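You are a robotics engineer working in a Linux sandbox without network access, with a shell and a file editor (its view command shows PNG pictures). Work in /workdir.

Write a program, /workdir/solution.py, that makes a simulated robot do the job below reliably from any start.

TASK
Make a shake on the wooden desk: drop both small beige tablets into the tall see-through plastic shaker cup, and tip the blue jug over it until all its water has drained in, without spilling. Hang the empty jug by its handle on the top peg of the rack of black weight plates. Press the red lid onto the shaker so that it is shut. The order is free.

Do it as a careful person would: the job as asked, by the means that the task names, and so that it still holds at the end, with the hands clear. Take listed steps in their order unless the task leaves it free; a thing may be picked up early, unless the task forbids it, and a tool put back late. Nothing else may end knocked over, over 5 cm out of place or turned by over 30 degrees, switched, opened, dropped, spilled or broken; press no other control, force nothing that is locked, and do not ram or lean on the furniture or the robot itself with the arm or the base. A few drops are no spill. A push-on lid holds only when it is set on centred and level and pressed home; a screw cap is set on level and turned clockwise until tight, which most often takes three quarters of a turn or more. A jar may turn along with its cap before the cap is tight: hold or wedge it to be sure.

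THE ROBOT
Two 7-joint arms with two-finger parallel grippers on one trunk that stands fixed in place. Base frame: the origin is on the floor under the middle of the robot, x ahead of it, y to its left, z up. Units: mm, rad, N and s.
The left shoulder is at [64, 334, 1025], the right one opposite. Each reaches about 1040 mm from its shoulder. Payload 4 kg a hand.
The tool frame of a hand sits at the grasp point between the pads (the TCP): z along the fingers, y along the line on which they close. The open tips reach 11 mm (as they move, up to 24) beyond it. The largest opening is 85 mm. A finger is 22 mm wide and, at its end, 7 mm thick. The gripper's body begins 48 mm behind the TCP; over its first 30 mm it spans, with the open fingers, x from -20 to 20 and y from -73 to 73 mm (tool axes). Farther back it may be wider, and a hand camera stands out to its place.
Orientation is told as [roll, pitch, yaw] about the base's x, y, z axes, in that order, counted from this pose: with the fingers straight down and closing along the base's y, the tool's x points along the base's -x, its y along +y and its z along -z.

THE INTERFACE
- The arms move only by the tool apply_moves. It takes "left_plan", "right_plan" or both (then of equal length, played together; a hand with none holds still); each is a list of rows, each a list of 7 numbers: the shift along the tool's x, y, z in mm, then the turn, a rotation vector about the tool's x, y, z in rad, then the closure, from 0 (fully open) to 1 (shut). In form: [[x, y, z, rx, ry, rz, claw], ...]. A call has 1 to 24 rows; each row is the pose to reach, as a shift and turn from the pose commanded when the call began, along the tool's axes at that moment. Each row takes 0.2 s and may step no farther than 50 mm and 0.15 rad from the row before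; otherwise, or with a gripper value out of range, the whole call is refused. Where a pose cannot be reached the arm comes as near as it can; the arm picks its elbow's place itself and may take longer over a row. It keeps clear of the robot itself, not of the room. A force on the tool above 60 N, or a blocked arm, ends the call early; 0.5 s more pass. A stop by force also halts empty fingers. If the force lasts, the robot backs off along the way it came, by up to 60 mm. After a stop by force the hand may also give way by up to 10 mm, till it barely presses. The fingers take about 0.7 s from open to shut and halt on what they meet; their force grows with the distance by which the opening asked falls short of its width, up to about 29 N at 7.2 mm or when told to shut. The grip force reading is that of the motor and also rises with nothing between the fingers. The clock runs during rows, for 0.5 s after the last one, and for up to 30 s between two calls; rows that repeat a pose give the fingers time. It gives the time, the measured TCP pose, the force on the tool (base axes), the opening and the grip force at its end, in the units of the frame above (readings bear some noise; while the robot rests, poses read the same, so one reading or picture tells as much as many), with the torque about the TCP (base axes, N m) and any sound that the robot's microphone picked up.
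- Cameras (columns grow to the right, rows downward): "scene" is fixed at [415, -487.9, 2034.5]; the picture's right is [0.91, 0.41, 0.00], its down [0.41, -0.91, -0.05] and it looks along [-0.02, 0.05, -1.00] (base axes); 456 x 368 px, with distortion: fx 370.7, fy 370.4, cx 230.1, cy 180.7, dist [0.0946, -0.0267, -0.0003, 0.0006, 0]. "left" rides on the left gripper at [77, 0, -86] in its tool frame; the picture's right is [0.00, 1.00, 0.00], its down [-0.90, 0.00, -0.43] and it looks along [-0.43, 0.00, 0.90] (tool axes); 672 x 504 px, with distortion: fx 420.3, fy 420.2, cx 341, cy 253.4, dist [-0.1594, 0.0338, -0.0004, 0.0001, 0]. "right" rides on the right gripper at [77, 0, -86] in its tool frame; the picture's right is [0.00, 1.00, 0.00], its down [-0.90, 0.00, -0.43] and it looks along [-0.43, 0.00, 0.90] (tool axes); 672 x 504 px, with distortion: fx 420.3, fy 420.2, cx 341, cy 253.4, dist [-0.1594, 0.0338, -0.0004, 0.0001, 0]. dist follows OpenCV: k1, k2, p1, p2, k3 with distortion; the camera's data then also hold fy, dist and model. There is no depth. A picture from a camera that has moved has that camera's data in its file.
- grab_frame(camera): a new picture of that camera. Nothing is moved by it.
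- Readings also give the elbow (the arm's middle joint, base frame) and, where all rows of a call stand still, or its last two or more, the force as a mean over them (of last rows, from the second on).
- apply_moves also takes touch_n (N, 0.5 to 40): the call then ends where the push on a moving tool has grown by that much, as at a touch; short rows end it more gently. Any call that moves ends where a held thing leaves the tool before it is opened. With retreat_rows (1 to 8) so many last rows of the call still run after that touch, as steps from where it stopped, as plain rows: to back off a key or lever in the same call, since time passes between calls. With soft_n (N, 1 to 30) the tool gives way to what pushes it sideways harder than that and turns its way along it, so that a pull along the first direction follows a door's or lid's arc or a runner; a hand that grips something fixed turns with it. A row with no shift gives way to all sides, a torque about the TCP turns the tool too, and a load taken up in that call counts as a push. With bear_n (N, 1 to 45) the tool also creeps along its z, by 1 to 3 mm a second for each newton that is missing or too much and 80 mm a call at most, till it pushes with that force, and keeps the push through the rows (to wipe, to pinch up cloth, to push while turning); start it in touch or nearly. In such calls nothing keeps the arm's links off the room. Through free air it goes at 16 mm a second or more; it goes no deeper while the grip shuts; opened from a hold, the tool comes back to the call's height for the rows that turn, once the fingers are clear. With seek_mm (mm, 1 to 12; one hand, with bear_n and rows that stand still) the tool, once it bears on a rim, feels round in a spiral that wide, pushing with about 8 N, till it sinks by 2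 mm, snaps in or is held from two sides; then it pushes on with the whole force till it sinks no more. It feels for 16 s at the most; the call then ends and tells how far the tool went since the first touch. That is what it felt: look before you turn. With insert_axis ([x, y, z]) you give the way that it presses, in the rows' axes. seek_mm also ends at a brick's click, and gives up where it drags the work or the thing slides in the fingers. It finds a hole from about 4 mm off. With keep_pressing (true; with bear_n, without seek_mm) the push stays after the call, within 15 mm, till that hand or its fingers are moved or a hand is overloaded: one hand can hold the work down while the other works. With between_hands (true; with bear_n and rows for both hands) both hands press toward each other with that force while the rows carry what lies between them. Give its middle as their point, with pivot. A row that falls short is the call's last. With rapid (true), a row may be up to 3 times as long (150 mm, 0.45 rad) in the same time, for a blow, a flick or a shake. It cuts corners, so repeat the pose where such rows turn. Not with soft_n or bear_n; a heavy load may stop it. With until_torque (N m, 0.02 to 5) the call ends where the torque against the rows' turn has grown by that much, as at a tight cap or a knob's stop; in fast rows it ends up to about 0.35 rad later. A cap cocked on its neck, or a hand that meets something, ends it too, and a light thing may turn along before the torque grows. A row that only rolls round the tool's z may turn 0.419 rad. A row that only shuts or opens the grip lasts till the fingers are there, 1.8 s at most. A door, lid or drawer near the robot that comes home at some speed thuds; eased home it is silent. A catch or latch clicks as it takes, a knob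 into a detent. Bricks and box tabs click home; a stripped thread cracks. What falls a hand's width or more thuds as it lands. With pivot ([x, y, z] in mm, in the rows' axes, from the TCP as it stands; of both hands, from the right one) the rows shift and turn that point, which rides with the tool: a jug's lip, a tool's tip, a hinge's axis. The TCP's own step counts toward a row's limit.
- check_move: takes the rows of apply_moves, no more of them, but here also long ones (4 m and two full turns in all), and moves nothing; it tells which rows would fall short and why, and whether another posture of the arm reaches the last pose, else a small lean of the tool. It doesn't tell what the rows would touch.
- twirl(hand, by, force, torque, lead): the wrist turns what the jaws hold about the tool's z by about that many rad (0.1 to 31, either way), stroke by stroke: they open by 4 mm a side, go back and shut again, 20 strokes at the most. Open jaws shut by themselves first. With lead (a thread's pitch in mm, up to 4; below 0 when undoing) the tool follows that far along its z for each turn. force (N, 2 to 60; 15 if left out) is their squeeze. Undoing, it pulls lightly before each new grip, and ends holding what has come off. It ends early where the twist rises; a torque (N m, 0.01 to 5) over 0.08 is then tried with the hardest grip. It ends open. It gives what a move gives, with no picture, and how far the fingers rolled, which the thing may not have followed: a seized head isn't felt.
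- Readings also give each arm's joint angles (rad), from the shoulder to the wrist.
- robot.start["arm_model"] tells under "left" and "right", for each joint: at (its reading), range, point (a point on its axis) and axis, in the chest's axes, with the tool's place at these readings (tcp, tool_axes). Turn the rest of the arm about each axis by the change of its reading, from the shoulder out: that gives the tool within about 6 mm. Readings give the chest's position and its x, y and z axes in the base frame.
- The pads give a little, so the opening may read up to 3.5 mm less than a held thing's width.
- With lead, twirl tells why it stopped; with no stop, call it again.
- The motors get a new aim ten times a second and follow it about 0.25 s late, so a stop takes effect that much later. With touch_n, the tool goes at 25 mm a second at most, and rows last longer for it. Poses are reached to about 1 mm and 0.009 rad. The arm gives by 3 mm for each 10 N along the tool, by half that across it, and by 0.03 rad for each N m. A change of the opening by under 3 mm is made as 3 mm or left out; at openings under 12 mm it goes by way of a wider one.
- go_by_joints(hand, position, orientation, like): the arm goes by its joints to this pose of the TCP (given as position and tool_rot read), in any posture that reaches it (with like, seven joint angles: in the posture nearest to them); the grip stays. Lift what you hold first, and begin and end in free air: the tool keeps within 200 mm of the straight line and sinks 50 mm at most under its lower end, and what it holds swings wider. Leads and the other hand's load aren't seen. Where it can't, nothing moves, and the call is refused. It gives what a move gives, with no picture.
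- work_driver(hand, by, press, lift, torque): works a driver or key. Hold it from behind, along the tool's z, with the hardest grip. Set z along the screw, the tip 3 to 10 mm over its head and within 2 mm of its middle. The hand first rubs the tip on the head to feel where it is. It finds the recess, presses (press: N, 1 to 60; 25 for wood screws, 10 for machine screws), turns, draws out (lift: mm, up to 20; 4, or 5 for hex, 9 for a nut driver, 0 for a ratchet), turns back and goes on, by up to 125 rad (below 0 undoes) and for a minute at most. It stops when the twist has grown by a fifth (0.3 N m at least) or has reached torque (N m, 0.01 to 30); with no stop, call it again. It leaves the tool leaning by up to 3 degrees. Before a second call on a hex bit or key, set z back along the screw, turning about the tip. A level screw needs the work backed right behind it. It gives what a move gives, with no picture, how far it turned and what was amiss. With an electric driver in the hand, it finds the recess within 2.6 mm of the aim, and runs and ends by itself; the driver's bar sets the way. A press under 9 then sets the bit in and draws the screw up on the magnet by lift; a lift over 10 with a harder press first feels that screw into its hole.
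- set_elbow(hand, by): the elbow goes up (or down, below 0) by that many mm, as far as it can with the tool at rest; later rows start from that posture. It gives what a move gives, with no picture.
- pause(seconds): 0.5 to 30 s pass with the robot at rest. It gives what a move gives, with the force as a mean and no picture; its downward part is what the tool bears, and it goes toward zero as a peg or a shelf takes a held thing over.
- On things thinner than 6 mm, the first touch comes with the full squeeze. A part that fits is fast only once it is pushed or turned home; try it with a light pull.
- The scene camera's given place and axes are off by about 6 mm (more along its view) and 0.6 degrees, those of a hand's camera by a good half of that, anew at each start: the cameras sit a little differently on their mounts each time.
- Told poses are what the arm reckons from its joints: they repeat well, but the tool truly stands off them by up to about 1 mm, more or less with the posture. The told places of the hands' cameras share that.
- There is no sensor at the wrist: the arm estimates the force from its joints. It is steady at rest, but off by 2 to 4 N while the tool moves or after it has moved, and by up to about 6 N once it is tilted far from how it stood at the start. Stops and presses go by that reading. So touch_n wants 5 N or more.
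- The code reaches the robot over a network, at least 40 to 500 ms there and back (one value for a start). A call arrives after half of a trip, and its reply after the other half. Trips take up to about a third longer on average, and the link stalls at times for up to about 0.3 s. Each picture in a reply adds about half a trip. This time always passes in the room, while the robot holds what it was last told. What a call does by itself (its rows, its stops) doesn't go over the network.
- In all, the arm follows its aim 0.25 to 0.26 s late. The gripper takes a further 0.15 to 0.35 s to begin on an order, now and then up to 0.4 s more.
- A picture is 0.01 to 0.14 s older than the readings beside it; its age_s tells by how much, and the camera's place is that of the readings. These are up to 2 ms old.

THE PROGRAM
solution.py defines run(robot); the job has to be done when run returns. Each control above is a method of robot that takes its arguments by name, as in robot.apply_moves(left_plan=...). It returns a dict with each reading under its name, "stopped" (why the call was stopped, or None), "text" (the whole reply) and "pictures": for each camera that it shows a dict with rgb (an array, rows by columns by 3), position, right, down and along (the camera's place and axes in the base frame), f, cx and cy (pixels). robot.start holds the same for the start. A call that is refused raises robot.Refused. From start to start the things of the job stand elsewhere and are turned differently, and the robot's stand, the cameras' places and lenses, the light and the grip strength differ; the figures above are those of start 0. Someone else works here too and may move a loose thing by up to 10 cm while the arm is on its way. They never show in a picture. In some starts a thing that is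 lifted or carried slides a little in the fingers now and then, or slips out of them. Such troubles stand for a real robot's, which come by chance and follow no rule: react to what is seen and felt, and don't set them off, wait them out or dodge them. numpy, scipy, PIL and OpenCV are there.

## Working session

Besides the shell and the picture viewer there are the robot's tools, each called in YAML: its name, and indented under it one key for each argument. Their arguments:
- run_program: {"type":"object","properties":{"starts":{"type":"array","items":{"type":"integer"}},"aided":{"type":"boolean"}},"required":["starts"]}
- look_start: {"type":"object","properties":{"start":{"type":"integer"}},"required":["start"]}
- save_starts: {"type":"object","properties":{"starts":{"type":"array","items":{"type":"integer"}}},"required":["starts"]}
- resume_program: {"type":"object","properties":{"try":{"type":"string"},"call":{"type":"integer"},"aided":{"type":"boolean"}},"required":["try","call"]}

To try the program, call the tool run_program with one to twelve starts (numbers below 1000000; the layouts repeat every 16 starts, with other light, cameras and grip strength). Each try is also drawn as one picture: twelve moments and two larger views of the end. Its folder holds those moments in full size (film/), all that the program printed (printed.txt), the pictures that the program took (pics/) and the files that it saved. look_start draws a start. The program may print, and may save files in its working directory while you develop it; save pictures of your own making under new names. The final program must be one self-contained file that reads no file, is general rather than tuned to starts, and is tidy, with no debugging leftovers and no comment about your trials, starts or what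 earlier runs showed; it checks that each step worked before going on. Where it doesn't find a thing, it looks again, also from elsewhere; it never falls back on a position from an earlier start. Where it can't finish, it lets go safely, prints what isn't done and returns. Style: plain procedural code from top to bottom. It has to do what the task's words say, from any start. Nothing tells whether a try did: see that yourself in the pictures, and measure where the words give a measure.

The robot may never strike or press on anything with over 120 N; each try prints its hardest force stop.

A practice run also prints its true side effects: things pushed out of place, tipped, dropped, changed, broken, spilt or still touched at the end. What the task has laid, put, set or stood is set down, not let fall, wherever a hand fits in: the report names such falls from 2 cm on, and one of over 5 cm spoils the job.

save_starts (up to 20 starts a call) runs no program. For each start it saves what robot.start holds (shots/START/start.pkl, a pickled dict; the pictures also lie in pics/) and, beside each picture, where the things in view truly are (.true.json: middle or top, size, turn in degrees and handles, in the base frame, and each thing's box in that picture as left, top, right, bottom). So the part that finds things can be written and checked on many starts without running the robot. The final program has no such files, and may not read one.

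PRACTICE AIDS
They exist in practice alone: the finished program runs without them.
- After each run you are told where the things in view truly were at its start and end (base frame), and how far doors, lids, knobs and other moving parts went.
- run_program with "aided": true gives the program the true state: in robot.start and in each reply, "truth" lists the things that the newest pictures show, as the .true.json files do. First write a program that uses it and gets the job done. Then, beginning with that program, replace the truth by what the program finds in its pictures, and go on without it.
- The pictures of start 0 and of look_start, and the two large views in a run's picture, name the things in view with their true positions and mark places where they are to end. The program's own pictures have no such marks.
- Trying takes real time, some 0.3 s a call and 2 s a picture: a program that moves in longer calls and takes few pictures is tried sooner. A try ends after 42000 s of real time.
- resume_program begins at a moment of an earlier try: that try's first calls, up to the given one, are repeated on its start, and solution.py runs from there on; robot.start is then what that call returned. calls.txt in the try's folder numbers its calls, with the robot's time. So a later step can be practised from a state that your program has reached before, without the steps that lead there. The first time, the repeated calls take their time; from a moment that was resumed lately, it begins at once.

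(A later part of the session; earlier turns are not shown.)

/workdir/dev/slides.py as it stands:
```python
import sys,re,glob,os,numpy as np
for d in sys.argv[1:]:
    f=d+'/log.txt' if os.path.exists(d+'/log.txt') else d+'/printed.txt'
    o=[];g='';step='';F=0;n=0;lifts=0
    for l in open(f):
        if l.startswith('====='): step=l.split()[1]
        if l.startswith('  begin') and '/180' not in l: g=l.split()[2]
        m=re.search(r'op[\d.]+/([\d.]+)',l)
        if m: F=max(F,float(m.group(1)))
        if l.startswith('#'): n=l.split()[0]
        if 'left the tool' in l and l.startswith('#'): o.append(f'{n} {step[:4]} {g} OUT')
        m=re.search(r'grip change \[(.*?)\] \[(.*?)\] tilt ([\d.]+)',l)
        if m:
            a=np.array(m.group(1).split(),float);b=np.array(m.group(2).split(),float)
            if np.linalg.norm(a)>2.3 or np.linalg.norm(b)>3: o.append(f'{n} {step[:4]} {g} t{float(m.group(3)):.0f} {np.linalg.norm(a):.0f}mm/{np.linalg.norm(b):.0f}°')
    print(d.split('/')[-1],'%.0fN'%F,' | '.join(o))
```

run_program:
  starts: [96,97,98,99,101,102,103,107,108,110]

```text
start 96: the program ran to its end; ended at 301 s after 146 calls; force stops 0; side effects: none; picture: runs/026_start96/film.png
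truly, at the start (base frame, mm): whey tablet middle [417.0, -690.0, 788.0], turned 100.0 degrees; shaker top [317.0, -692.0, 788.0], turned 148.0 degrees; whey tablet middle [685.0, -702.0, 788.0], turned 35.0 degrees; milk jug middle [516.0, -723.0, 830.0], turned 141.0 degrees; shaker cup middle [317.0, -692.0, 855.0], turned 148.0 degrees; plate tree top peg top [635.0, -120.0, 1132.0], turned -90.0 degrees; weight plate middle [677.0, -120.0, 1117.0], turned -90.0 degrees; weight plate middle [703.0, -120.0, 1117.0], turned -90.0 degrees
truly, at the end (base frame, mm): milk jug middle [603.0, -121.0, 1081.0], turned 90.0 degrees; shaker cup middle [319.0, -692.0, 855.0], turned 148.0 degrees; plate tree top peg top [635.0, -120.0, 1132.0], turned -90.0 degrees; shaker lid middle [319.0, -692.0, 947.0], turned 13.0 degrees
truly, parts that move: spray booth lamp switch slides from 0 (shut) to 16 (open) mm: 0 at the start, 0 to 0 on the way, 0 at the end; spray booth fan switch slides from 0 (shut) to 16 (open) mm: 0 at the start, 0 to 0 on the way, 0 at the end; coin counter zero button slides from 0 (shut) to 2 (open) mm: -0 at the start, -0 to -0 on the way, -0 at the end
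END ['hang', 'lid', 'pour', 'tablet 1', 'tablet 2'] t=301 calls 146 pics 47 cpu 24

start 97: the program ran to its end; ended at 326 s after 166 calls; force stops 0; side effects: none; picture: runs/026_start97/film.png
truly, at the start (base frame, mm): whey tablet middle [438.0, -699.0, 788.0], turned -12.0 degrees; shaker top [335.0, -644.0, 788.0], turned 0.0 degrees; whey tablet middle [757.0, -698.0, 788.0], turned 74.0 degrees; milk jug middle [534.0, -697.0, 830.0], turned -71.0 degrees; shaker cup middle [335.0, -644.0, 855.0], turned 0.0 degrees; plate tree top peg top [635.0, -70.0, 1132.0], turned -90.0 degrees; weight plate middle [677.0, -70.0, 1117.0], turned -90.0 degrees; weight plate middle [703.0, -70.0, 1117.0], turned -90.0 degrees; weight plate middle [668.0, -70.0, 897.0], turned -90.0 degrees; weight plate middle [700.0, -70.0, 897.0], turned -90.0 degrees
truly, at the end (base frame, mm): milk jug middle [603.0, -70.0, 1081.0], turned 90.0 degrees; shaker cup middle [335.0, -645.0, 855.0], turned 0.0 degrees; plate tree top peg top [635.0, -70.0, 1132.0], turned -90.0 degrees; shaker lid middle [335.0, -645.0, 947.0], turned -14.0 degrees; pound coin middle [139.0, -646.0, 785.0], turned 70.0 degrees; fifty pence coin middle [174.0, -660.0, 785.0], turned 0.0 degrees; coin dish middle [150.0, -670.0, 787.0], turned 0.0 degrees
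truly, parts that move: spray booth lamp switch slides from 0 (shut) to 16 (open) mm: 0 at the start, 0 to 0 on the way, 0 at the end; spray booth fan switch slides from 0 (shut) to 16 (open) mm: 0 at the start, 0 to 0 on the way, 0 at the end; coin counter zero button slides from 0 (shut) to 2 (open) mm: -0 at the start, -0 to -0 on the way, -0 at the end
END ['hang', 'lid', 'pour', 'tablet 1', 'tablet 2'] t=326 calls 166 pics 51 cpu 27

start 98: the program ran to its end; ended at 366 s after 156 calls; force stops 0; side effects: none; picture: runs/026_start98/film.png
truly, at the start (base frame, mm): whey tablet middle [351.0, -668.0, 788.0], turned 46.0 degrees; shaker top [241.0, -709.0, 788.0], turned 167.0 degrees; whey tablet middle [625.0, -737.0, 788.0], turned -77.0 degrees; milk jug middle [427.0, -682.0, 830.0], turned -95.0 degrees; shaker cup middle [241.0, -709.0, 855.0], turned 167.0 degrees; plate tree top peg top [585.0, -120.0, 1132.0], turned -90.0 degrees; weight plate middle [627.0, -120.0, 1117.0], turned -90.0 degrees; weight plate middle [653.0, -120.0, 1117.0], turned -90.0 degrees; weight plate middle [618.0, -120.0, 897.0], turned -90.0 degrees; weight plate middle [650.0, -120.0, 897.0], turned -90.0 degrees
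truly, at the end (base frame, mm): shaker top [243.0, -710.0, 788.0], turned 167.0 degrees; whey tablet middle [237.0, -719.0, 796.0], turned -165.0 degrees; milk jug middle [552.0, -120.0, 1081.0], turned 90.0 degrees; shaker cup middle [243.0, -710.0, 855.0], turned 167.0 degrees; plate tree top peg top [585.0, -120.0, 1132.0], turned -90.0 degrees; shaker lid middle [243.0, -710.0, 947.0], turned -30.0 degrees
truly, parts that move: spray booth lamp switch slides from 0 (shut) to 16 (open) mm: 0 at the start, 0 to 0 on the way, 0 at the end; spray booth fan switch slides from 0 (shut) to 16 (open) mm: 0 at the start, 0 to 0 on the way, 0 at the end; coin counter zero button slides from 0 (shut) to 2 (open) mm: -0 at the start, -0 to -0 on the way, -0 at the end; card shredder power switch slides from 0 (shut) to 16 (open) mm: 0 at the start, 0 to 0 on the way, 0 at the end
END ['hang', 'lid', 'pour', 'tablet 1', 'tablet 2'] t=366 calls 156 pics 48 cpu 27

start 99: the program ran to its end; ended at 444 s after 223 calls; force stops 0; side effects: none; picture: runs/026_start99/film.png
truly, at the start (base frame, mm): whey tablet middle [365.0, -723.0, 788.0], turned 64.0 degrees; shaker top [219.0, -648.0, 788.0], turned -67.0 degrees; whey tablet middle [567.0, -738.0, 788.0], turned -144.0 degrees; milk jug middle [462.0, -668.0, 830.0], turned 121.0 degrees; shaker cup middle [219.0, -648.0, 855.0], turned -67.0 degrees; plate tree top peg top [585.0, -70.0, 1132.0], turned -90.0 degrees; weight plate middle [627.0, -70.0, 1117.0], turned -90.0 degrees; weight plate middle [653.0, -70.0, 1117.0], turned -90.0 degrees; weight plate middle [618.0, -70.0, 897.0], turned -90.0 degrees; weight plate middle [650.0, -70.0, 897.0], turned -90.0 degrees
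truly, at the end (base frame, mm): whey tablet middle [214.0, -654.0, 812.0], turned 60.0 degrees; shaker top [219.0, -649.0, 788.0], turned -68.0 degrees; milk jug middle [536.0, -70.0, 1081.0], turned 90.0 degrees; shaker cup middle [219.0, -649.0, 855.0], turned -68.0 degrees; plate tree top peg top [585.0, -70.0, 1132.0], turned -90.0 degrees; shaker lid middle [219.0, -649.0, 947.0], turned -110.0 degrees; fifty pence coin middle [124.0, -660.0, 785.0], turned 0.0 degrees; pound coin middle [89.0, -646.0, 785.0], turned 70.0 degrees
truly, parts that move: spray booth lamp switch slides from 0 (shut) to 16 (open) mm: 0 at the start, 0 to 0 on the way, 0 at the end; spray booth fan switch slides from 0 (shut) to 16 (open) mm: 0 at the start, 0 to 0 on the way, 0 at the end; coin counter zero button slides from 0 (shut) to 2 (open) mm: -0 at the start, -0 to -0 on the way, -0 at the end
pour: the right hand stopped short: stopped in row 5 (right hand): the held thing left the tool; the commanded pose is now the measured one
pour: the jug has slid in the fingers
hang: the jug has slid in the fingers
END ['hang', 'lid', 'pour', 'tablet 1', 'tablet 2'] t=444 calls 223 pics 69 cpu 40

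start 101: the program ran to its end; ended at 330 s after 158 calls; force stops 0; side effects: none; picture: runs/026_start101/film.png
truly, at the start (base frame, mm): whey tablet middle [846.0, -142.0, 788.0], turned 21.0 degrees; shaker top [754.0, -236.0, 788.0], turned -154.0 degrees; whey tablet middle [918.0, -98.0, 788.0], turned 126.0 degrees; milk jug middle [788.0, -97.0, 830.0], turned -138.0 degrees; shaker cup middle [754.0, -236.0, 855.0], turned -154.0 degrees; plate tree top peg top [463.0, 364.0, 1132.0], turned -45.0 degrees; weight plate middle [493.0, 394.0, 1117.0], turned -45.0 degrees; weight plate middle [511.0, 412.0, 1117.0], turned -45.0 degrees; weight plate middle [487.0, 387.0, 897.0], turned -45.0 degrees
truly, at the end (base frame, mm): whey tablet middle [764.0, -244.0, 803.0], turned 15.0 degrees; shaker top [755.0, -235.0, 788.0], turned -154.0 degrees; whey tablet middle [745.0, -225.0, 796.0], turned 99.0 degrees; milk jug middle [440.0, 341.0, 1081.0], turned 135.0 degrees; shaker cup middle [755.0, -235.0, 855.0], turned -154.0 degrees; plate tree top peg top [463.0, 364.0, 1132.0], turned -45.0 degrees; weight plate middle [493.0, 394.0, 1117.0], turned -45.0 degrees; weight plate middle [511.0, 412.0, 1117.0], turned -45.0 degrees; weight plate middle [487.0, 387.0, 897.0], turned -45.0 degrees; primer can middle [290.0, -644.0, 851.0], turned 45.0 degrees; weight plate middle [509.0, 410.0, 897.0], turned -45.0 degrees; brush glass middle [403.0, -516.0, 822.0], turned 45.0 degrees
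truly, parts that move: spray booth lamp switch slides from 0 (shut) to 16 (open) mm: 0 at the start, 0 to 0 on the way, 0 at the end; spray booth fan switch slides from 0 (shut) to 16 (open) mm: 0 at the start, 0 to 0 on the way, 0 at the end; coin counter zero button slides from 0 (shut) to 2 (open) mm: -0 at the start, -0 to -0 on the way, -0 at the end
END ['hang', 'lid', 'pour', 'tablet 1', 'tablet 2'] t=330 calls 158 pics 47 cpu 23

start 102: the program ran to its end; ended at 350 s after 184 calls; force stops 0; side effects: milk jug is still touched; picture: runs/026_start102/film.png
truly, at the start (base frame, mm): whey tablet middle [733.0, -296.0, 788.0], turned 81.0 degrees; shaker top [677.0, -233.0, 788.0], turned -61.0 degrees; whey tablet middle [984.0, -67.0, 788.0], turned -167.0 degrees; milk jug middle [836.0, -143.0, 830.0], turned 47.0 degrees; shaker cup middle [677.0, -233.0, 855.0], turned -61.0 degrees; plate tree top peg top [499.0, 399.0, 1132.0], turned -45.0 degrees; primer can button middle [325.0, -608.0, 933.0], slid to -0.0 (shut 0.0, open 4.0); primer can middle [325.0, -608.0, 851.0], turned 45.0 degrees; paint pot lid middle [375.0, -686.0, 819.0], turned -135.0 degrees; weight plate middle [528.0, 429.0, 1117.0], turned -45.0 degrees; paint pot lid middle [339.0, -721.0, 819.0], turned -135.0 degrees; paint pot lid middle [410.0, -651.0, 819.0], turned -135.0 degrees; sanding block middle [226.0, -693.0, 795.0], turned 45.0 degrees; paint pot lid middle [445.0, -615.0, 819.0], turned -135.0 degrees; paint pot middle [375.0, -686.0, 796.0], turned -135.0 degrees; paint pot middle [339.0, -721.0, 796.0], turned -135.0 degrees
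truly, at the end (base frame, mm): whey tablet middle [688.0, -244.0, 803.0], turned -158.0 degrees; shaker top [678.0, -234.0, 788.0], turned -61.0 degrees; whey tablet middle [681.0, -222.0, 796.0], turned 178.0 degrees; milk jug middle [480.0, -7.0, 1264.0], turned 142.0 degrees; shaker cup middle [678.0, -234.0, 855.0], turned -61.0 degrees; plate tree top peg top [499.0, 399.0, 1132.0], turned -45.0 degrees; weight plate middle [528.0, 429.0, 1117.0], turned -45.0 degrees; weight plate middle [547.0, 447.0, 1117.0], turned -45.0 degrees; weight plate middle [522.0, 423.0, 897.0], turned -45.0 degrees; weight plate middle [545.0, 445.0, 897.0], turned -45.0 degrees
truly, parts that move: primer can button slides from 0 (shut) to 4 (open) mm: -0 at the start, -0 to -0 on the way, -0 at the end; spray booth lamp switch slides from 0 (shut) to 16 (open) mm: 0 at the start, 0 to 0 on the way, 0 at the end; spray booth fan switch slides from 0 (shut) to 16 (open) mm: 0 at the start, 0 to 0 on the way, 0 at the end; coin counter zero button slides from 0 (shut) to 2 (open) mm: -0 at the start, -0 to -0 on the way, -0 at the end; card shredder power switch slides from 0 (shut) to 16 (open) mm: 0 at the start, 0 to 0 on the way, 0 at the end
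pour: the jug has slid in the fingers
hang: the arms find no way to the peg
not done: hanging the jug up
not done: pressing the lid on
END ['pour', 'tablet 1', 'tablet 2'] t=350 calls 184 pics 59 cpu 29

start 103: the program ran to its end; ended at 695 s after 328 calls; force stops 0; side effects: none; picture: runs/026_start103/film.png
truly, at the start (base frame, mm): whey tablet middle [749.0, -173.0, 788.0], turned 15.0 degrees; shaker top [680.0, -225.0, 788.0], turned -141.0 degrees; whey tablet middle [953.0, 154.0, 788.0], turned -21.0 degrees; milk jug middle [829.0, -80.0, 830.0], turned -108.0 degrees; shaker cup middle [680.0, -225.0, 855.0], turned -141.0 degrees; plate tree top peg top [463.0, 435.0, 1132.0], turned -45.0 degrees; weight plate middle [493.0, 464.0, 1117.0], turned -45.0 degrees; weight plate middle [511.0, 483.0, 1117.0], turned -45.0 degrees
truly, at the end (base frame, mm): milk jug middle [740.0, 345.0, 31.0], turned -100.0 degrees; shaker cup middle [680.0, -225.0, 855.0], turned -141.0 degrees; plate tree top peg top [463.0, 435.0, 1132.0], turned -45.0 degrees; primer can button middle [290.0, -573.0, 933.0], slid to -0.0 (shut 0.0, open 4.0); weight plate middle [493.0, 464.0, 1117.0], turned -45.0 degrees; weight plate middle [511.0, 483.0, 1117.0], turned -45.0 degrees; primer can middle [290.0, -573.0, 851.0], turned 45.0 degrees; weight plate middle [487.0, 458.0, 897.0], turned -45.0 degrees; brush glass middle [403.0, -446.0, 822.0], turned 45.0 degrees; weight plate middle [509.0, 481.0, 897.0], turned -45.0 degrees; paint pot lid middle [410.0, -580.0, 819.0], turned -135.0 degrees; paint pot lid middle [375.0, -615.0, 819.0], turned -135.0 degrees; paint pot lid middle [339.0, -651.0, 819.0], turned -135.0 degrees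; sanding block middle [191.0, -658.0, 795.0], turned 45.0 degrees; paint pot middle [410.0, -580.0, 796.0], turned -135.0 degrees; paint pot middle [375.0, -615.0, 796.0], turned -135.0 degrees
truly, parts that move: primer can button slides from 0 (shut) to 4 (open) mm: -0 at the start, -0 to -0 on the way, -0 at the end; spray booth lamp switch slides from 0 (shut) to 16 (open) mm: 0 at the start, 0 to 0 on the way, 0 at the end; spray booth fan switch slides from 0 (shut) to 16 (open) mm: 0 at the start, 0 to 0 on the way, 0 at the end; coin counter zero button slides from 0 (shut) to 2 (open) mm: -0 at the start, -0 to -0 on the way, -0 at the end
hang: the right arm stopped on its way: stopped (right hand): the held thing left the tool; the commanded pose is now the measured one
hang: cannot find: jug
hang: cannot find: jug
hang: cannot find: jug
hang: cannot find: jug
hang: cannot find: jug
hang: cannot find: jug
hang: cannot find: jug
hang: cannot find: jug
hang: cannot find: jug
lid: the arms find no way to take the lid
lid: the arms find no way to take the lid
lid: the arms find no way to take the lid
lid: the arms find no way to take the lid
lid: the arms find no way to take the lid
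lid: the arms find no way to take the lid
lid: the arms find no way to take the lid
lid: the arms find no way to take the lid
lid: the arms find no way to take the lid
lid: the arms find no way to take the lid
not done: hanging the jug up
not done: pressing the lid on
END ['pour', 'tablet 1', 'tablet 2'] t=695 calls 328 pics 109 cpu 75

start 107: the program ran to its end; ended at 486 s after 243 calls; force stops 0; side effects: none; picture: runs/026_start107/film.png
truly, at the start (base frame, mm): whey tablet middle [683.0, -192.0, 788.0], turned -137.0 degrees; shaker top [650.0, -289.0, 788.0], turned -46.0 degrees; whey tablet middle [962.0, 38.0, 788.0], turned -110.0 degrees; milk jug middle [823.0, -133.0, 830.0], turned -15.0 degrees; shaker cup middle [650.0, -289.0, 855.0], turned -46.0 degrees; plate tree top peg top [499.0, 399.0, 1132.0], turned -45.0 degrees; weight plate middle [528.0, 429.0, 1117.0], turned -45.0 degrees; weight plate middle [547.0, 447.0, 1117.0], turned -45.0 degrees
truly, at the end (base frame, mm): whey tablet middle [650.0, -300.0, 812.0], turned -149.0 degrees; shaker top [652.0, -289.0, 788.0], turned -46.0 degrees; whey tablet middle [652.0, -287.0, 796.0], turned -166.0 degrees; milk jug middle [475.0, 375.0, 1081.0], turned 134.0 degrees; shaker cup middle [652.0, -289.0, 855.0], turned -46.0 degrees; plate tree top peg top [499.0, 399.0, 1132.0], turned -45.0 degrees; primer can button middle [325.0, -608.0, 933.0], slid to -0.0 (shut 0.0, open 4.0); weight plate middle [528.0, 429.0, 1117.0], turned -45.0 degrees; weight plate middle [547.0, 447.0, 1117.0], turned -45.0 degrees; primer can middle [325.0, -608.0, 851.0], turned 45.0 degrees; weight plate middle [522.0, 423.0, 897.0], turned -45.0 degrees; brush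 glass middle [438.0, -481.0, 822.0], turned 45.0 degrees; weight plate middle [545.0, 445.0, 897.0], turned -45.0 degrees; sanding block middle [226.0, -693.0, 795.0], turned 45.0 degrees; paint pot lid middle [445.0, -615.0, 819.0], turned -135.0 degrees; paint pot lid middle [410.0, -651.0, 819.0], turned -135.0 degrees
truly, parts that move: primer can button slides from 0 (shut) to 4 (open) mm: -0 at the start, -0 to -0 on the way, -0 at the end; spray booth lamp switch slides from 0 (shut) to 16 (open) mm: 0 at the start, 0 to 0 on the way, 0 at the end; spray booth fan switch slides from 0 (shut) to 16 (open) mm: 0 at the start, 0 to 0 on the way, 0 at the end; coin counter zero button slides from 0 (shut) to 2 (open) mm: -0 at the start, -0 to -0 on the way, -0 at the end
pour: the jug has slid in the fingers
hang: the arms find no way to take the jug
END ['hang', 'lid', 'pour', 'tablet 1', 'tablet 2'] t=486 calls 243 pics 73 cpu 38

start 108: the program ran to its end; ended at 358 s after 191 calls; force stops 0; side effects: none; picture: runs/026_start108/film.png
truly, at the start (base frame, mm): whey tablet middle [736.0, -137.0, 788.0], turned 120.0 degrees; shaker top [693.0, -212.0, 788.0], turned 141.0 degrees; whey tablet middle [1005.0, 150.0, 788.0], turned 129.0 degrees; milk jug middle [860.0, -44.0, 830.0], turned 129.0 degrees; shaker cup middle [693.0, -212.0, 855.0], turned 141.0 degrees; plate tree top peg top [534.0, 435.0, 1132.0], turned -45.0 degrees; weight plate middle [564.0, 464.0, 1117.0], turned -45.0 degrees; weight plate middle [582.0, 483.0, 1117.0], turned -45.0 degrees
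truly, at the end (base frame, mm): shaker top [694.0, -213.0, 788.0], turned 141.0 degrees; milk jug middle [499.0, 401.0, 1081.0], turned -45.0 degrees; shaker cup middle [694.0, -213.0, 855.0], turned 141.0 degrees; plate tree top peg top [534.0, 435.0, 1132.0], turned -45.0 degrees; primer can button middle [361.0, -573.0, 933.0], slid to -0.0 (shut 0.0, open 4.0); weight plate middle [564.0, 464.0, 1117.0], turned -45.0 degrees; primer can middle [361.0, -573.0, 851.0], turned 45.0 degrees; weight plate middle [582.0, 483.0, 1117.0], turned -45.0 degrees; brush glass middle [474.0, -446.0, 822.0], turned 45.0 degrees; weight plate middle [557.0, 458.0, 897.0], turned -45.0 degrees; sanding block middle [261.0, -658.0, 795.0], turned 45.0 degrees; paint pot lid middle [445.0, -615.0, 819.0], turned -135.0 degrees; weight plate middle [580.0, 481.0, 897.0], turned -45.0 degrees; paint pot lid middle [410.0, -651.0, 819.0], turned -135.0 degrees; paint pot lid middle [481.0, -580.0, 819.0], turned -135.0 degrees; paint pot lid middle [375.0, -686.0, 819.0], turned -135.0 degrees
truly, parts that move: primer can button slides from 0 (shut) to 4 (open) mm: -0 at the start, -0 to -0 on the way, -0 at the end; spray booth lamp switch slides from 0 (shut) to 16 (open) mm: 0 at the start, 0 to 0 on the way, 0 at the end; spray booth fan switch slides from 0 (shut) to 16 (open) mm: 0 at the start, 0 to 0 on the way, 0 at the end; coin counter zero button slides from 0 (shut) to 2 (open) mm: -0 at the start, -0 to -0 on the way, -0 at the end; card shredder power switch slides from 0 (shut) to 16 (open) mm: 0 at the start, 0 to 0 on the way, 0 at the end
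END ['hang', 'lid', 'pour', 'tablet 1', 'tablet 2'] t=358 calls 191 pics 54 cpu 26

start 110: the program ran to its end; ended at 275 s after 149 calls; force stops 0; side effects: none; picture: runs/026_start110/film.png
truly, at the start (base frame, mm): whey tablet middle [783.0, -273.0, 788.0], turned -177.0 degrees; shaker top [679.0, -324.0, 788.0], turned 76.0 degrees; whey tablet middle [850.0, -94.0, 788.0], turned -82.0 degrees; milk jug middle [837.0, -220.0, 830.0], turned 137.0 degrees; shaker cup middle [679.0, -324.0, 855.0], turned 76.0 degrees; plate tree top peg top [499.0, 329.0, 1132.0], turned -45.0 degrees; weight plate middle [528.0, 358.0, 1117.0], turned -45.0 degrees; weight plate middle [547.0, 377.0, 1117.0], turned -45.0 degrees; weight plate middle [522.0, 352.0, 897.0], turned -45.0 degrees; weight plate middle [545.0, 375.0, 897.0], turned -45.0 degrees
truly, at the end (base frame, mm): whey tablet middle [686.0, -335.0, 812.0], turned 147.0 degrees; shaker top [679.0, -325.0, 788.0], turned 77.0 degrees; whey tablet middle [680.0, -325.0, 796.0], turned -99.0 degrees; milk jug middle [474.0, 303.0, 1081.0], turned 125.0 degrees; shaker cup middle [679.0, -325.0, 855.0], turned 77.0 degrees; plate tree top peg top [499.0, 329.0, 1132.0], turned -45.0 degrees; weight plate middle [528.0, 358.0, 1117.0], turned -45.0 degrees; weight plate middle [547.0, 377.0, 1117.0], turned -45.0 degrees; primer can button middle [325.0, -679.0, 933.0], slid to -0.0 (shut 0.0, open 4.0); weight plate middle [522.0, 352.0, 897.0], turned -45.0 degrees; primer can middle [325.0, -679.0, 851.0], turned 45.0 degrees; weight plate middle [545.0, 375.0, 897.0], turned -45.0 degrees; brush glass middle [438.0, -552.0, 822.0], turned 45.0 degrees
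truly, parts that move: primer can button slides from 0 (shut) to 4 (open) mm: -0 at the start, -0 to -0 on the way, -0 at the end; spray booth lamp switch slides from 0 (shut) to 16 (open) mm: 0 at the start, 0 to 0 on the way, 0 at the end; spray booth fan switch slides from 0 (shut) to 16 (open) mm: 0 at the start, 0 to 0 on the way, 0 at the end; coin counter zero button slides from 0 (shut) to 2 (open) mm: -0 at the start, -0 to -0 on the way, -0 at the end; card shredder power switch slides from 0 (shut) to 16 (open) mm: 0 at the start, 0 to 0 on the way, 0 at the end
END ['hang', 'lid', 'pour', 'tablet 1', 'tablet 2'] t=274 calls 149 pics 47 cpu 22
```

```bash
cd /workdir; awk '/===== hang/{f=1} f' runs/026_start102/log.txt | cut -c1-200; echo ==========103; awk '/===== hang/{f=1} f' runs/026_start103/log.txt | cut -c1-200 | head -50; python3 dev/slides.py runs/026_*
```

```text
===== hang [] t=296
  -- take ['jug'] t=296
  begin right 156/30 cost 6.0
#162 look right 0.82 [-0.7 -1.7  0.1] 
    seen: jug [-360.5  -56.1]  moved0.7   scores [0.34, 0.83, 0.0]
#163 310.3 apply r rows4  desk[-394.7  -80.9  144.3] op85.2/0.2 F[-1.7  1.  -1.9] slack0.40  
#164 313.2 apply r rows10 touch desk[-374.5  -66.4  100.9] op85.2/0.0 F[ 0.3 -0.4  0.7] slack0.45  
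#165 look right 0.82 [-0.7 -1.7  0.1] 
      fit jug 0.81 [-0.1 -0.3 -1.1] [ 0.  0. -0.]
#166 315.9 apply r rows8 touch desk[-360.5  -55.8   71.2] op85.2/0.1 F[-0.4 -0.3  0.5] slack0.46  
#167 look right 0.82 [-0.7 -1.7  0.1] 
      fit jug 0.67 [-0.1 -0.3 -0.8] [0.  0.  0.1]
#168 319.0 apply r rows2  desk[-360.5  -56.    71.6] op68.4/22.9 F[ 0.  -1.5 -0.4] slack0.45  
#169 321.7 apply r rows7  desk[-360.2  -56.5   90.9] op68.4/23.9 F[-0.2  1.3 -4.9] slack0.41  
#170 look right 0.82 [-0.7 -1.7  0.1] 
    grip change [0.4 0.3 1. ] [0.3 0.2 0. ] tilt 0.4 [0.72] water 0
#171 324.2 apply r rows6  desk[-361.3  -55.3  131.7] op62.0/22.7 F[ 0.7 -0.7 -4.7] slack0.35  
  -- thread ['right'] t=324
  brought the peg cost 2.0 25
#174 look right 0.82 [-0.7 -1.7  0.1] 
    grip change [-30.8   0.8  10.9] [ -3.5 -50.   -0.8] tilt 22.1 [0.03, 0.05, 0.08, 0.04, 0.0, 0.02, 0.07, 0.06, 0.7, 0.64, 0.68, 0.11, 0.22, 0.75, 0.7, 0.73] water 0
#175 330.8 apply r rows4  desk[-322.   495.6  296.9] op62.0/22.8 F[ 1.5 -0.4 -0.5] slack0.95  
  -- thread ['right'] t=331
#176 334.4 apply r rows15  desk[-319.   463.4  306.5] op62.0/23.4 F[1.9 0.8 0.6] slack0.57  
  brought the peg cost 0.5 27
#177 look right 0.82 [-0.7 -1.7  0.1] 
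    grip change [ 4.4 -0.2  5.3] [  0.  -48.9   0.5] tilt 23.4 [0.01, 0.32, 0.73] water 0
#178 336.1 apply r rows4  desk[-318.9  463.2  306.6] op62.0/22.7 F[1.8 0.8 0.6] slack0.57  
  -- thread ['right'] t=336
hang: the arms find no way to the peg
===== recover [] t=336
the arms find no way to set the jug down
  -- withdraw ['right'] t=336
#179 338.4 apply r rows8  desk[-351.3  412.6  340.2] op62.0/22.7 F[0.  1.1 0. ] slack0.56  
the arms find no way to set the jug down
  -- withdraw ['right'] t=338
#180 340.7 apply r rows8  desk[-367.6  388.2  406.8] op62.0/22.7 F[ 1.7 -0.6 -0.9] slack0.60  
the arms find no way to set the jug down
  -- withdraw ['right'] t=341
#181 343.0 apply r rows8  desk[-399.9  337.7  439.3] op62.0/22.4 F[1.  0.8 0.7] slack0.58  
the arms find no way to set the jug down
  -- withdraw ['right'] t=343
#182 345.2 apply r rows8  desk[-431.5  287.3  421.3] op62.0/22.7 F[ 0.9  1.6 -0.7] slack0.52  
the arms find no way to set the jug down
  -- withdraw ['right'] t=345
#183 347.5 apply r rows8  desk[-464.2  237.1  454.7] op62.0/22.7 F[-1.2  1.6 -0.2] slack0.49  
  -- withdraw ['right'] t=348
#184 349.7 apply r rows8  desk[-480.5  211.9  520.4] op62.0/22.8 F[ 0.5  1.5 -1.5] slack0.51  
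not done: hanging the jug up
not done: pressing the lid on
END ['pour', 'tablet 1', 'tablet 2'] t=350 calls 184 pics 59 cpu 29
==========103
===== hang [] t=204
  -- take ['jug'] t=204
  begin right 204/15 cost 8.4
#101 look right 0.85 [ 2.6 -1.3 -2.4] 
    seen: jug [-360.   -52.6]  moved0.9   scores [0.58, 0.67, 0.0]
#102 217.8 apply r rows4  desk[-378.1  -39.4  153.5] op85.2/0.2 F[-0.6  1.7  0.6] slack0.57  
#103 220.8 apply r rows10 touch desk[-367.1  -47.4  104.1] op85.2/0.0 F[-1.1  1.9  1.8] slack0.63  
#104 look right 0.85 [ 2.6 -1.3 -2.4] 
      fit jug 0.58 [-0.3 -0.1  0.1] [ 0.  0. -0.]
#105 223.7 apply r rows8 touch desk[-360.   -52.2   70.7] op85.2/0.2 F[-1.   0.6  0.5] slack0.68  
#106 look right 0.85 [ 2.6 -1.3 -2.4] 
      fit jug 0.40 [-0.3  0.1  0.2] [ 0.   0.  -0.1]
#107 226.3 apply r rows2  desk[-360.2  -52.5   70.7] op68.0/25.9 F[-0.8  0.3  0.5] slack0.68  
#108 228.4 apply r rows7  desk[-359.9  -52.8   91.3] op68.0/26.4 F[ 0.   0.5 -1.4] slack0.65  
#109 look right 0.85 [ 2.6 -1.3 -2.4] 
    grip change [-0.2  0.  -0.3] [ 0.1  0.2 -0.1] tilt 0.1 [0.57] water 0
#110 230.8 apply r rows6  desk[-360.   -53.4  130.8] op68.0/26.4 F[-0.3  0.9 -2.5] slack0.59  
  -- thread ['right'] t=231
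#111 go_by_joints REFUSED it found no way there; nothing moved
#112 233.5 go_by r rows0  desk[-301.4  108.9  142.7] op49.2/1.8 F[-0.5  0.8 -0.6] slack0.48 stopped (right hand): the held thing left the tool; the commanded pose is now the measured one heard: thud
hang: the right arm stopped on its way: stopped (right hand): the held thing left the tool; the commanded pose is now the measured one
===== recover [] t=234
#113 235.6 apply r rows2  desk[-301.1  109.3  142.3] op85.2/0.1 F[-0.9  0.7 -0.2] slack0.48  
  -- withdraw ['right'] t=236
#114 238.1 apply r rows9  desk[-326.3   90.7  226.6] op85.2/0.1 F[-1.7  1.   0.7] slack0.35  
===== hang [] t=238
  begin right 0/180 cost 1.0
#116 look right 0.85 [ 2.6 -1.3 -2.4] 
    seen: cup [-504.4  -96. ]  moved0.0 | lid [-555.1 -217.5]  moved4.7   scores [0.97, 0.0, 0.87]
  begin right 0/180 cost 0.2
#120 look right 0.85 [ 2.6 -1.3 -2.4] 
    seen:    scores [0.41, 0.0, 0.0]
  begin right 0/180 cost 0.3
#123 look right 0.85 [ 2.6 -1.3 -2.4] 
    seen: cup [-503.7  -99.8]  moved3.9 | lid [-555.4 -217.4]  moved0.3   scores [1.52, 0.0, 0.76]
  begin right 0/180 cost 0.4
#125 look right 0.85 [ 2.6 -1.3 -2.4] 
    seen: cup [-503.7  -99.8]  moved0.0 | lid [-555.1 -217. ]  moved0.5   scores [0.97, 0.0, 0.8]
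  begin left 0/180 cost 1.4
#135 281.9 apply l rows2  desk[-157.1   21.7  282.4] op85.2/0.0 F[-0.1  0.   0.6] slack0.72  
#136 look left 0.86 [ 1.7 -0.3 -3.1] 
    seen:    scores [0.58, 0.0, 0.0]
  begin left 0/180 cost 0.3
#138 look left 0.86 [ 1.7 -0.3 -3.1] 
    seen: cup [-503.7  -99.8]  moved0.0 | lid [-559.5 -219.7]  moved5.2   scores [0.97, 0.0, 0.78]
  begin left 0/180 cost 0.8
#140 look left 0.86 [ 1.7 -0.3 -3.1] 
    seen: cup [-509.8 -100.1]  moved6.1 | lid [-561.  -220.3]  moved1.5   scores [1.01, 0.0, 0.76]
hang: cannot find: jug
===== recover [] t=288
026_start101 30N 
026_start102 24N #90 pour 30/45 t0 4mm/1° | #100 pour 30/45 t49 3mm/12° | #148 pour 30/45 t1 3mm/1° | #174 hang 156/30 t22 33mm/50° | #177 hang 156/30 t23 7mm/49°
026_start103 26N #64 pour 330/45 t0 3mm/0° | #90 pour 330/45 t3 6mm/3° | #112 hang 204/15 OUT
026_start107 43N #89 pour 345/30 t1 43mm/3° | #132 pour 345/30 t110 4mm/1° | #203 hang 156/60 t63 9mm/3°
026_start108 38N 
026_start110 32N #60 pour 30/45 t0 3mm/0°
026_start96 27N #90 pour 0/30 t1 6mm/1°
026_start97 25N 
026_start98 30N 
026_start99 38N #63 pour 0/30 OUT | #84 pour 0/30 t2 15mm/2° | #89 reco 0/30 t0 6mm/1° | #112 pour 0/30 t2 5mm/2° | #157 hang 156/0 t1 15mm/1°
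```

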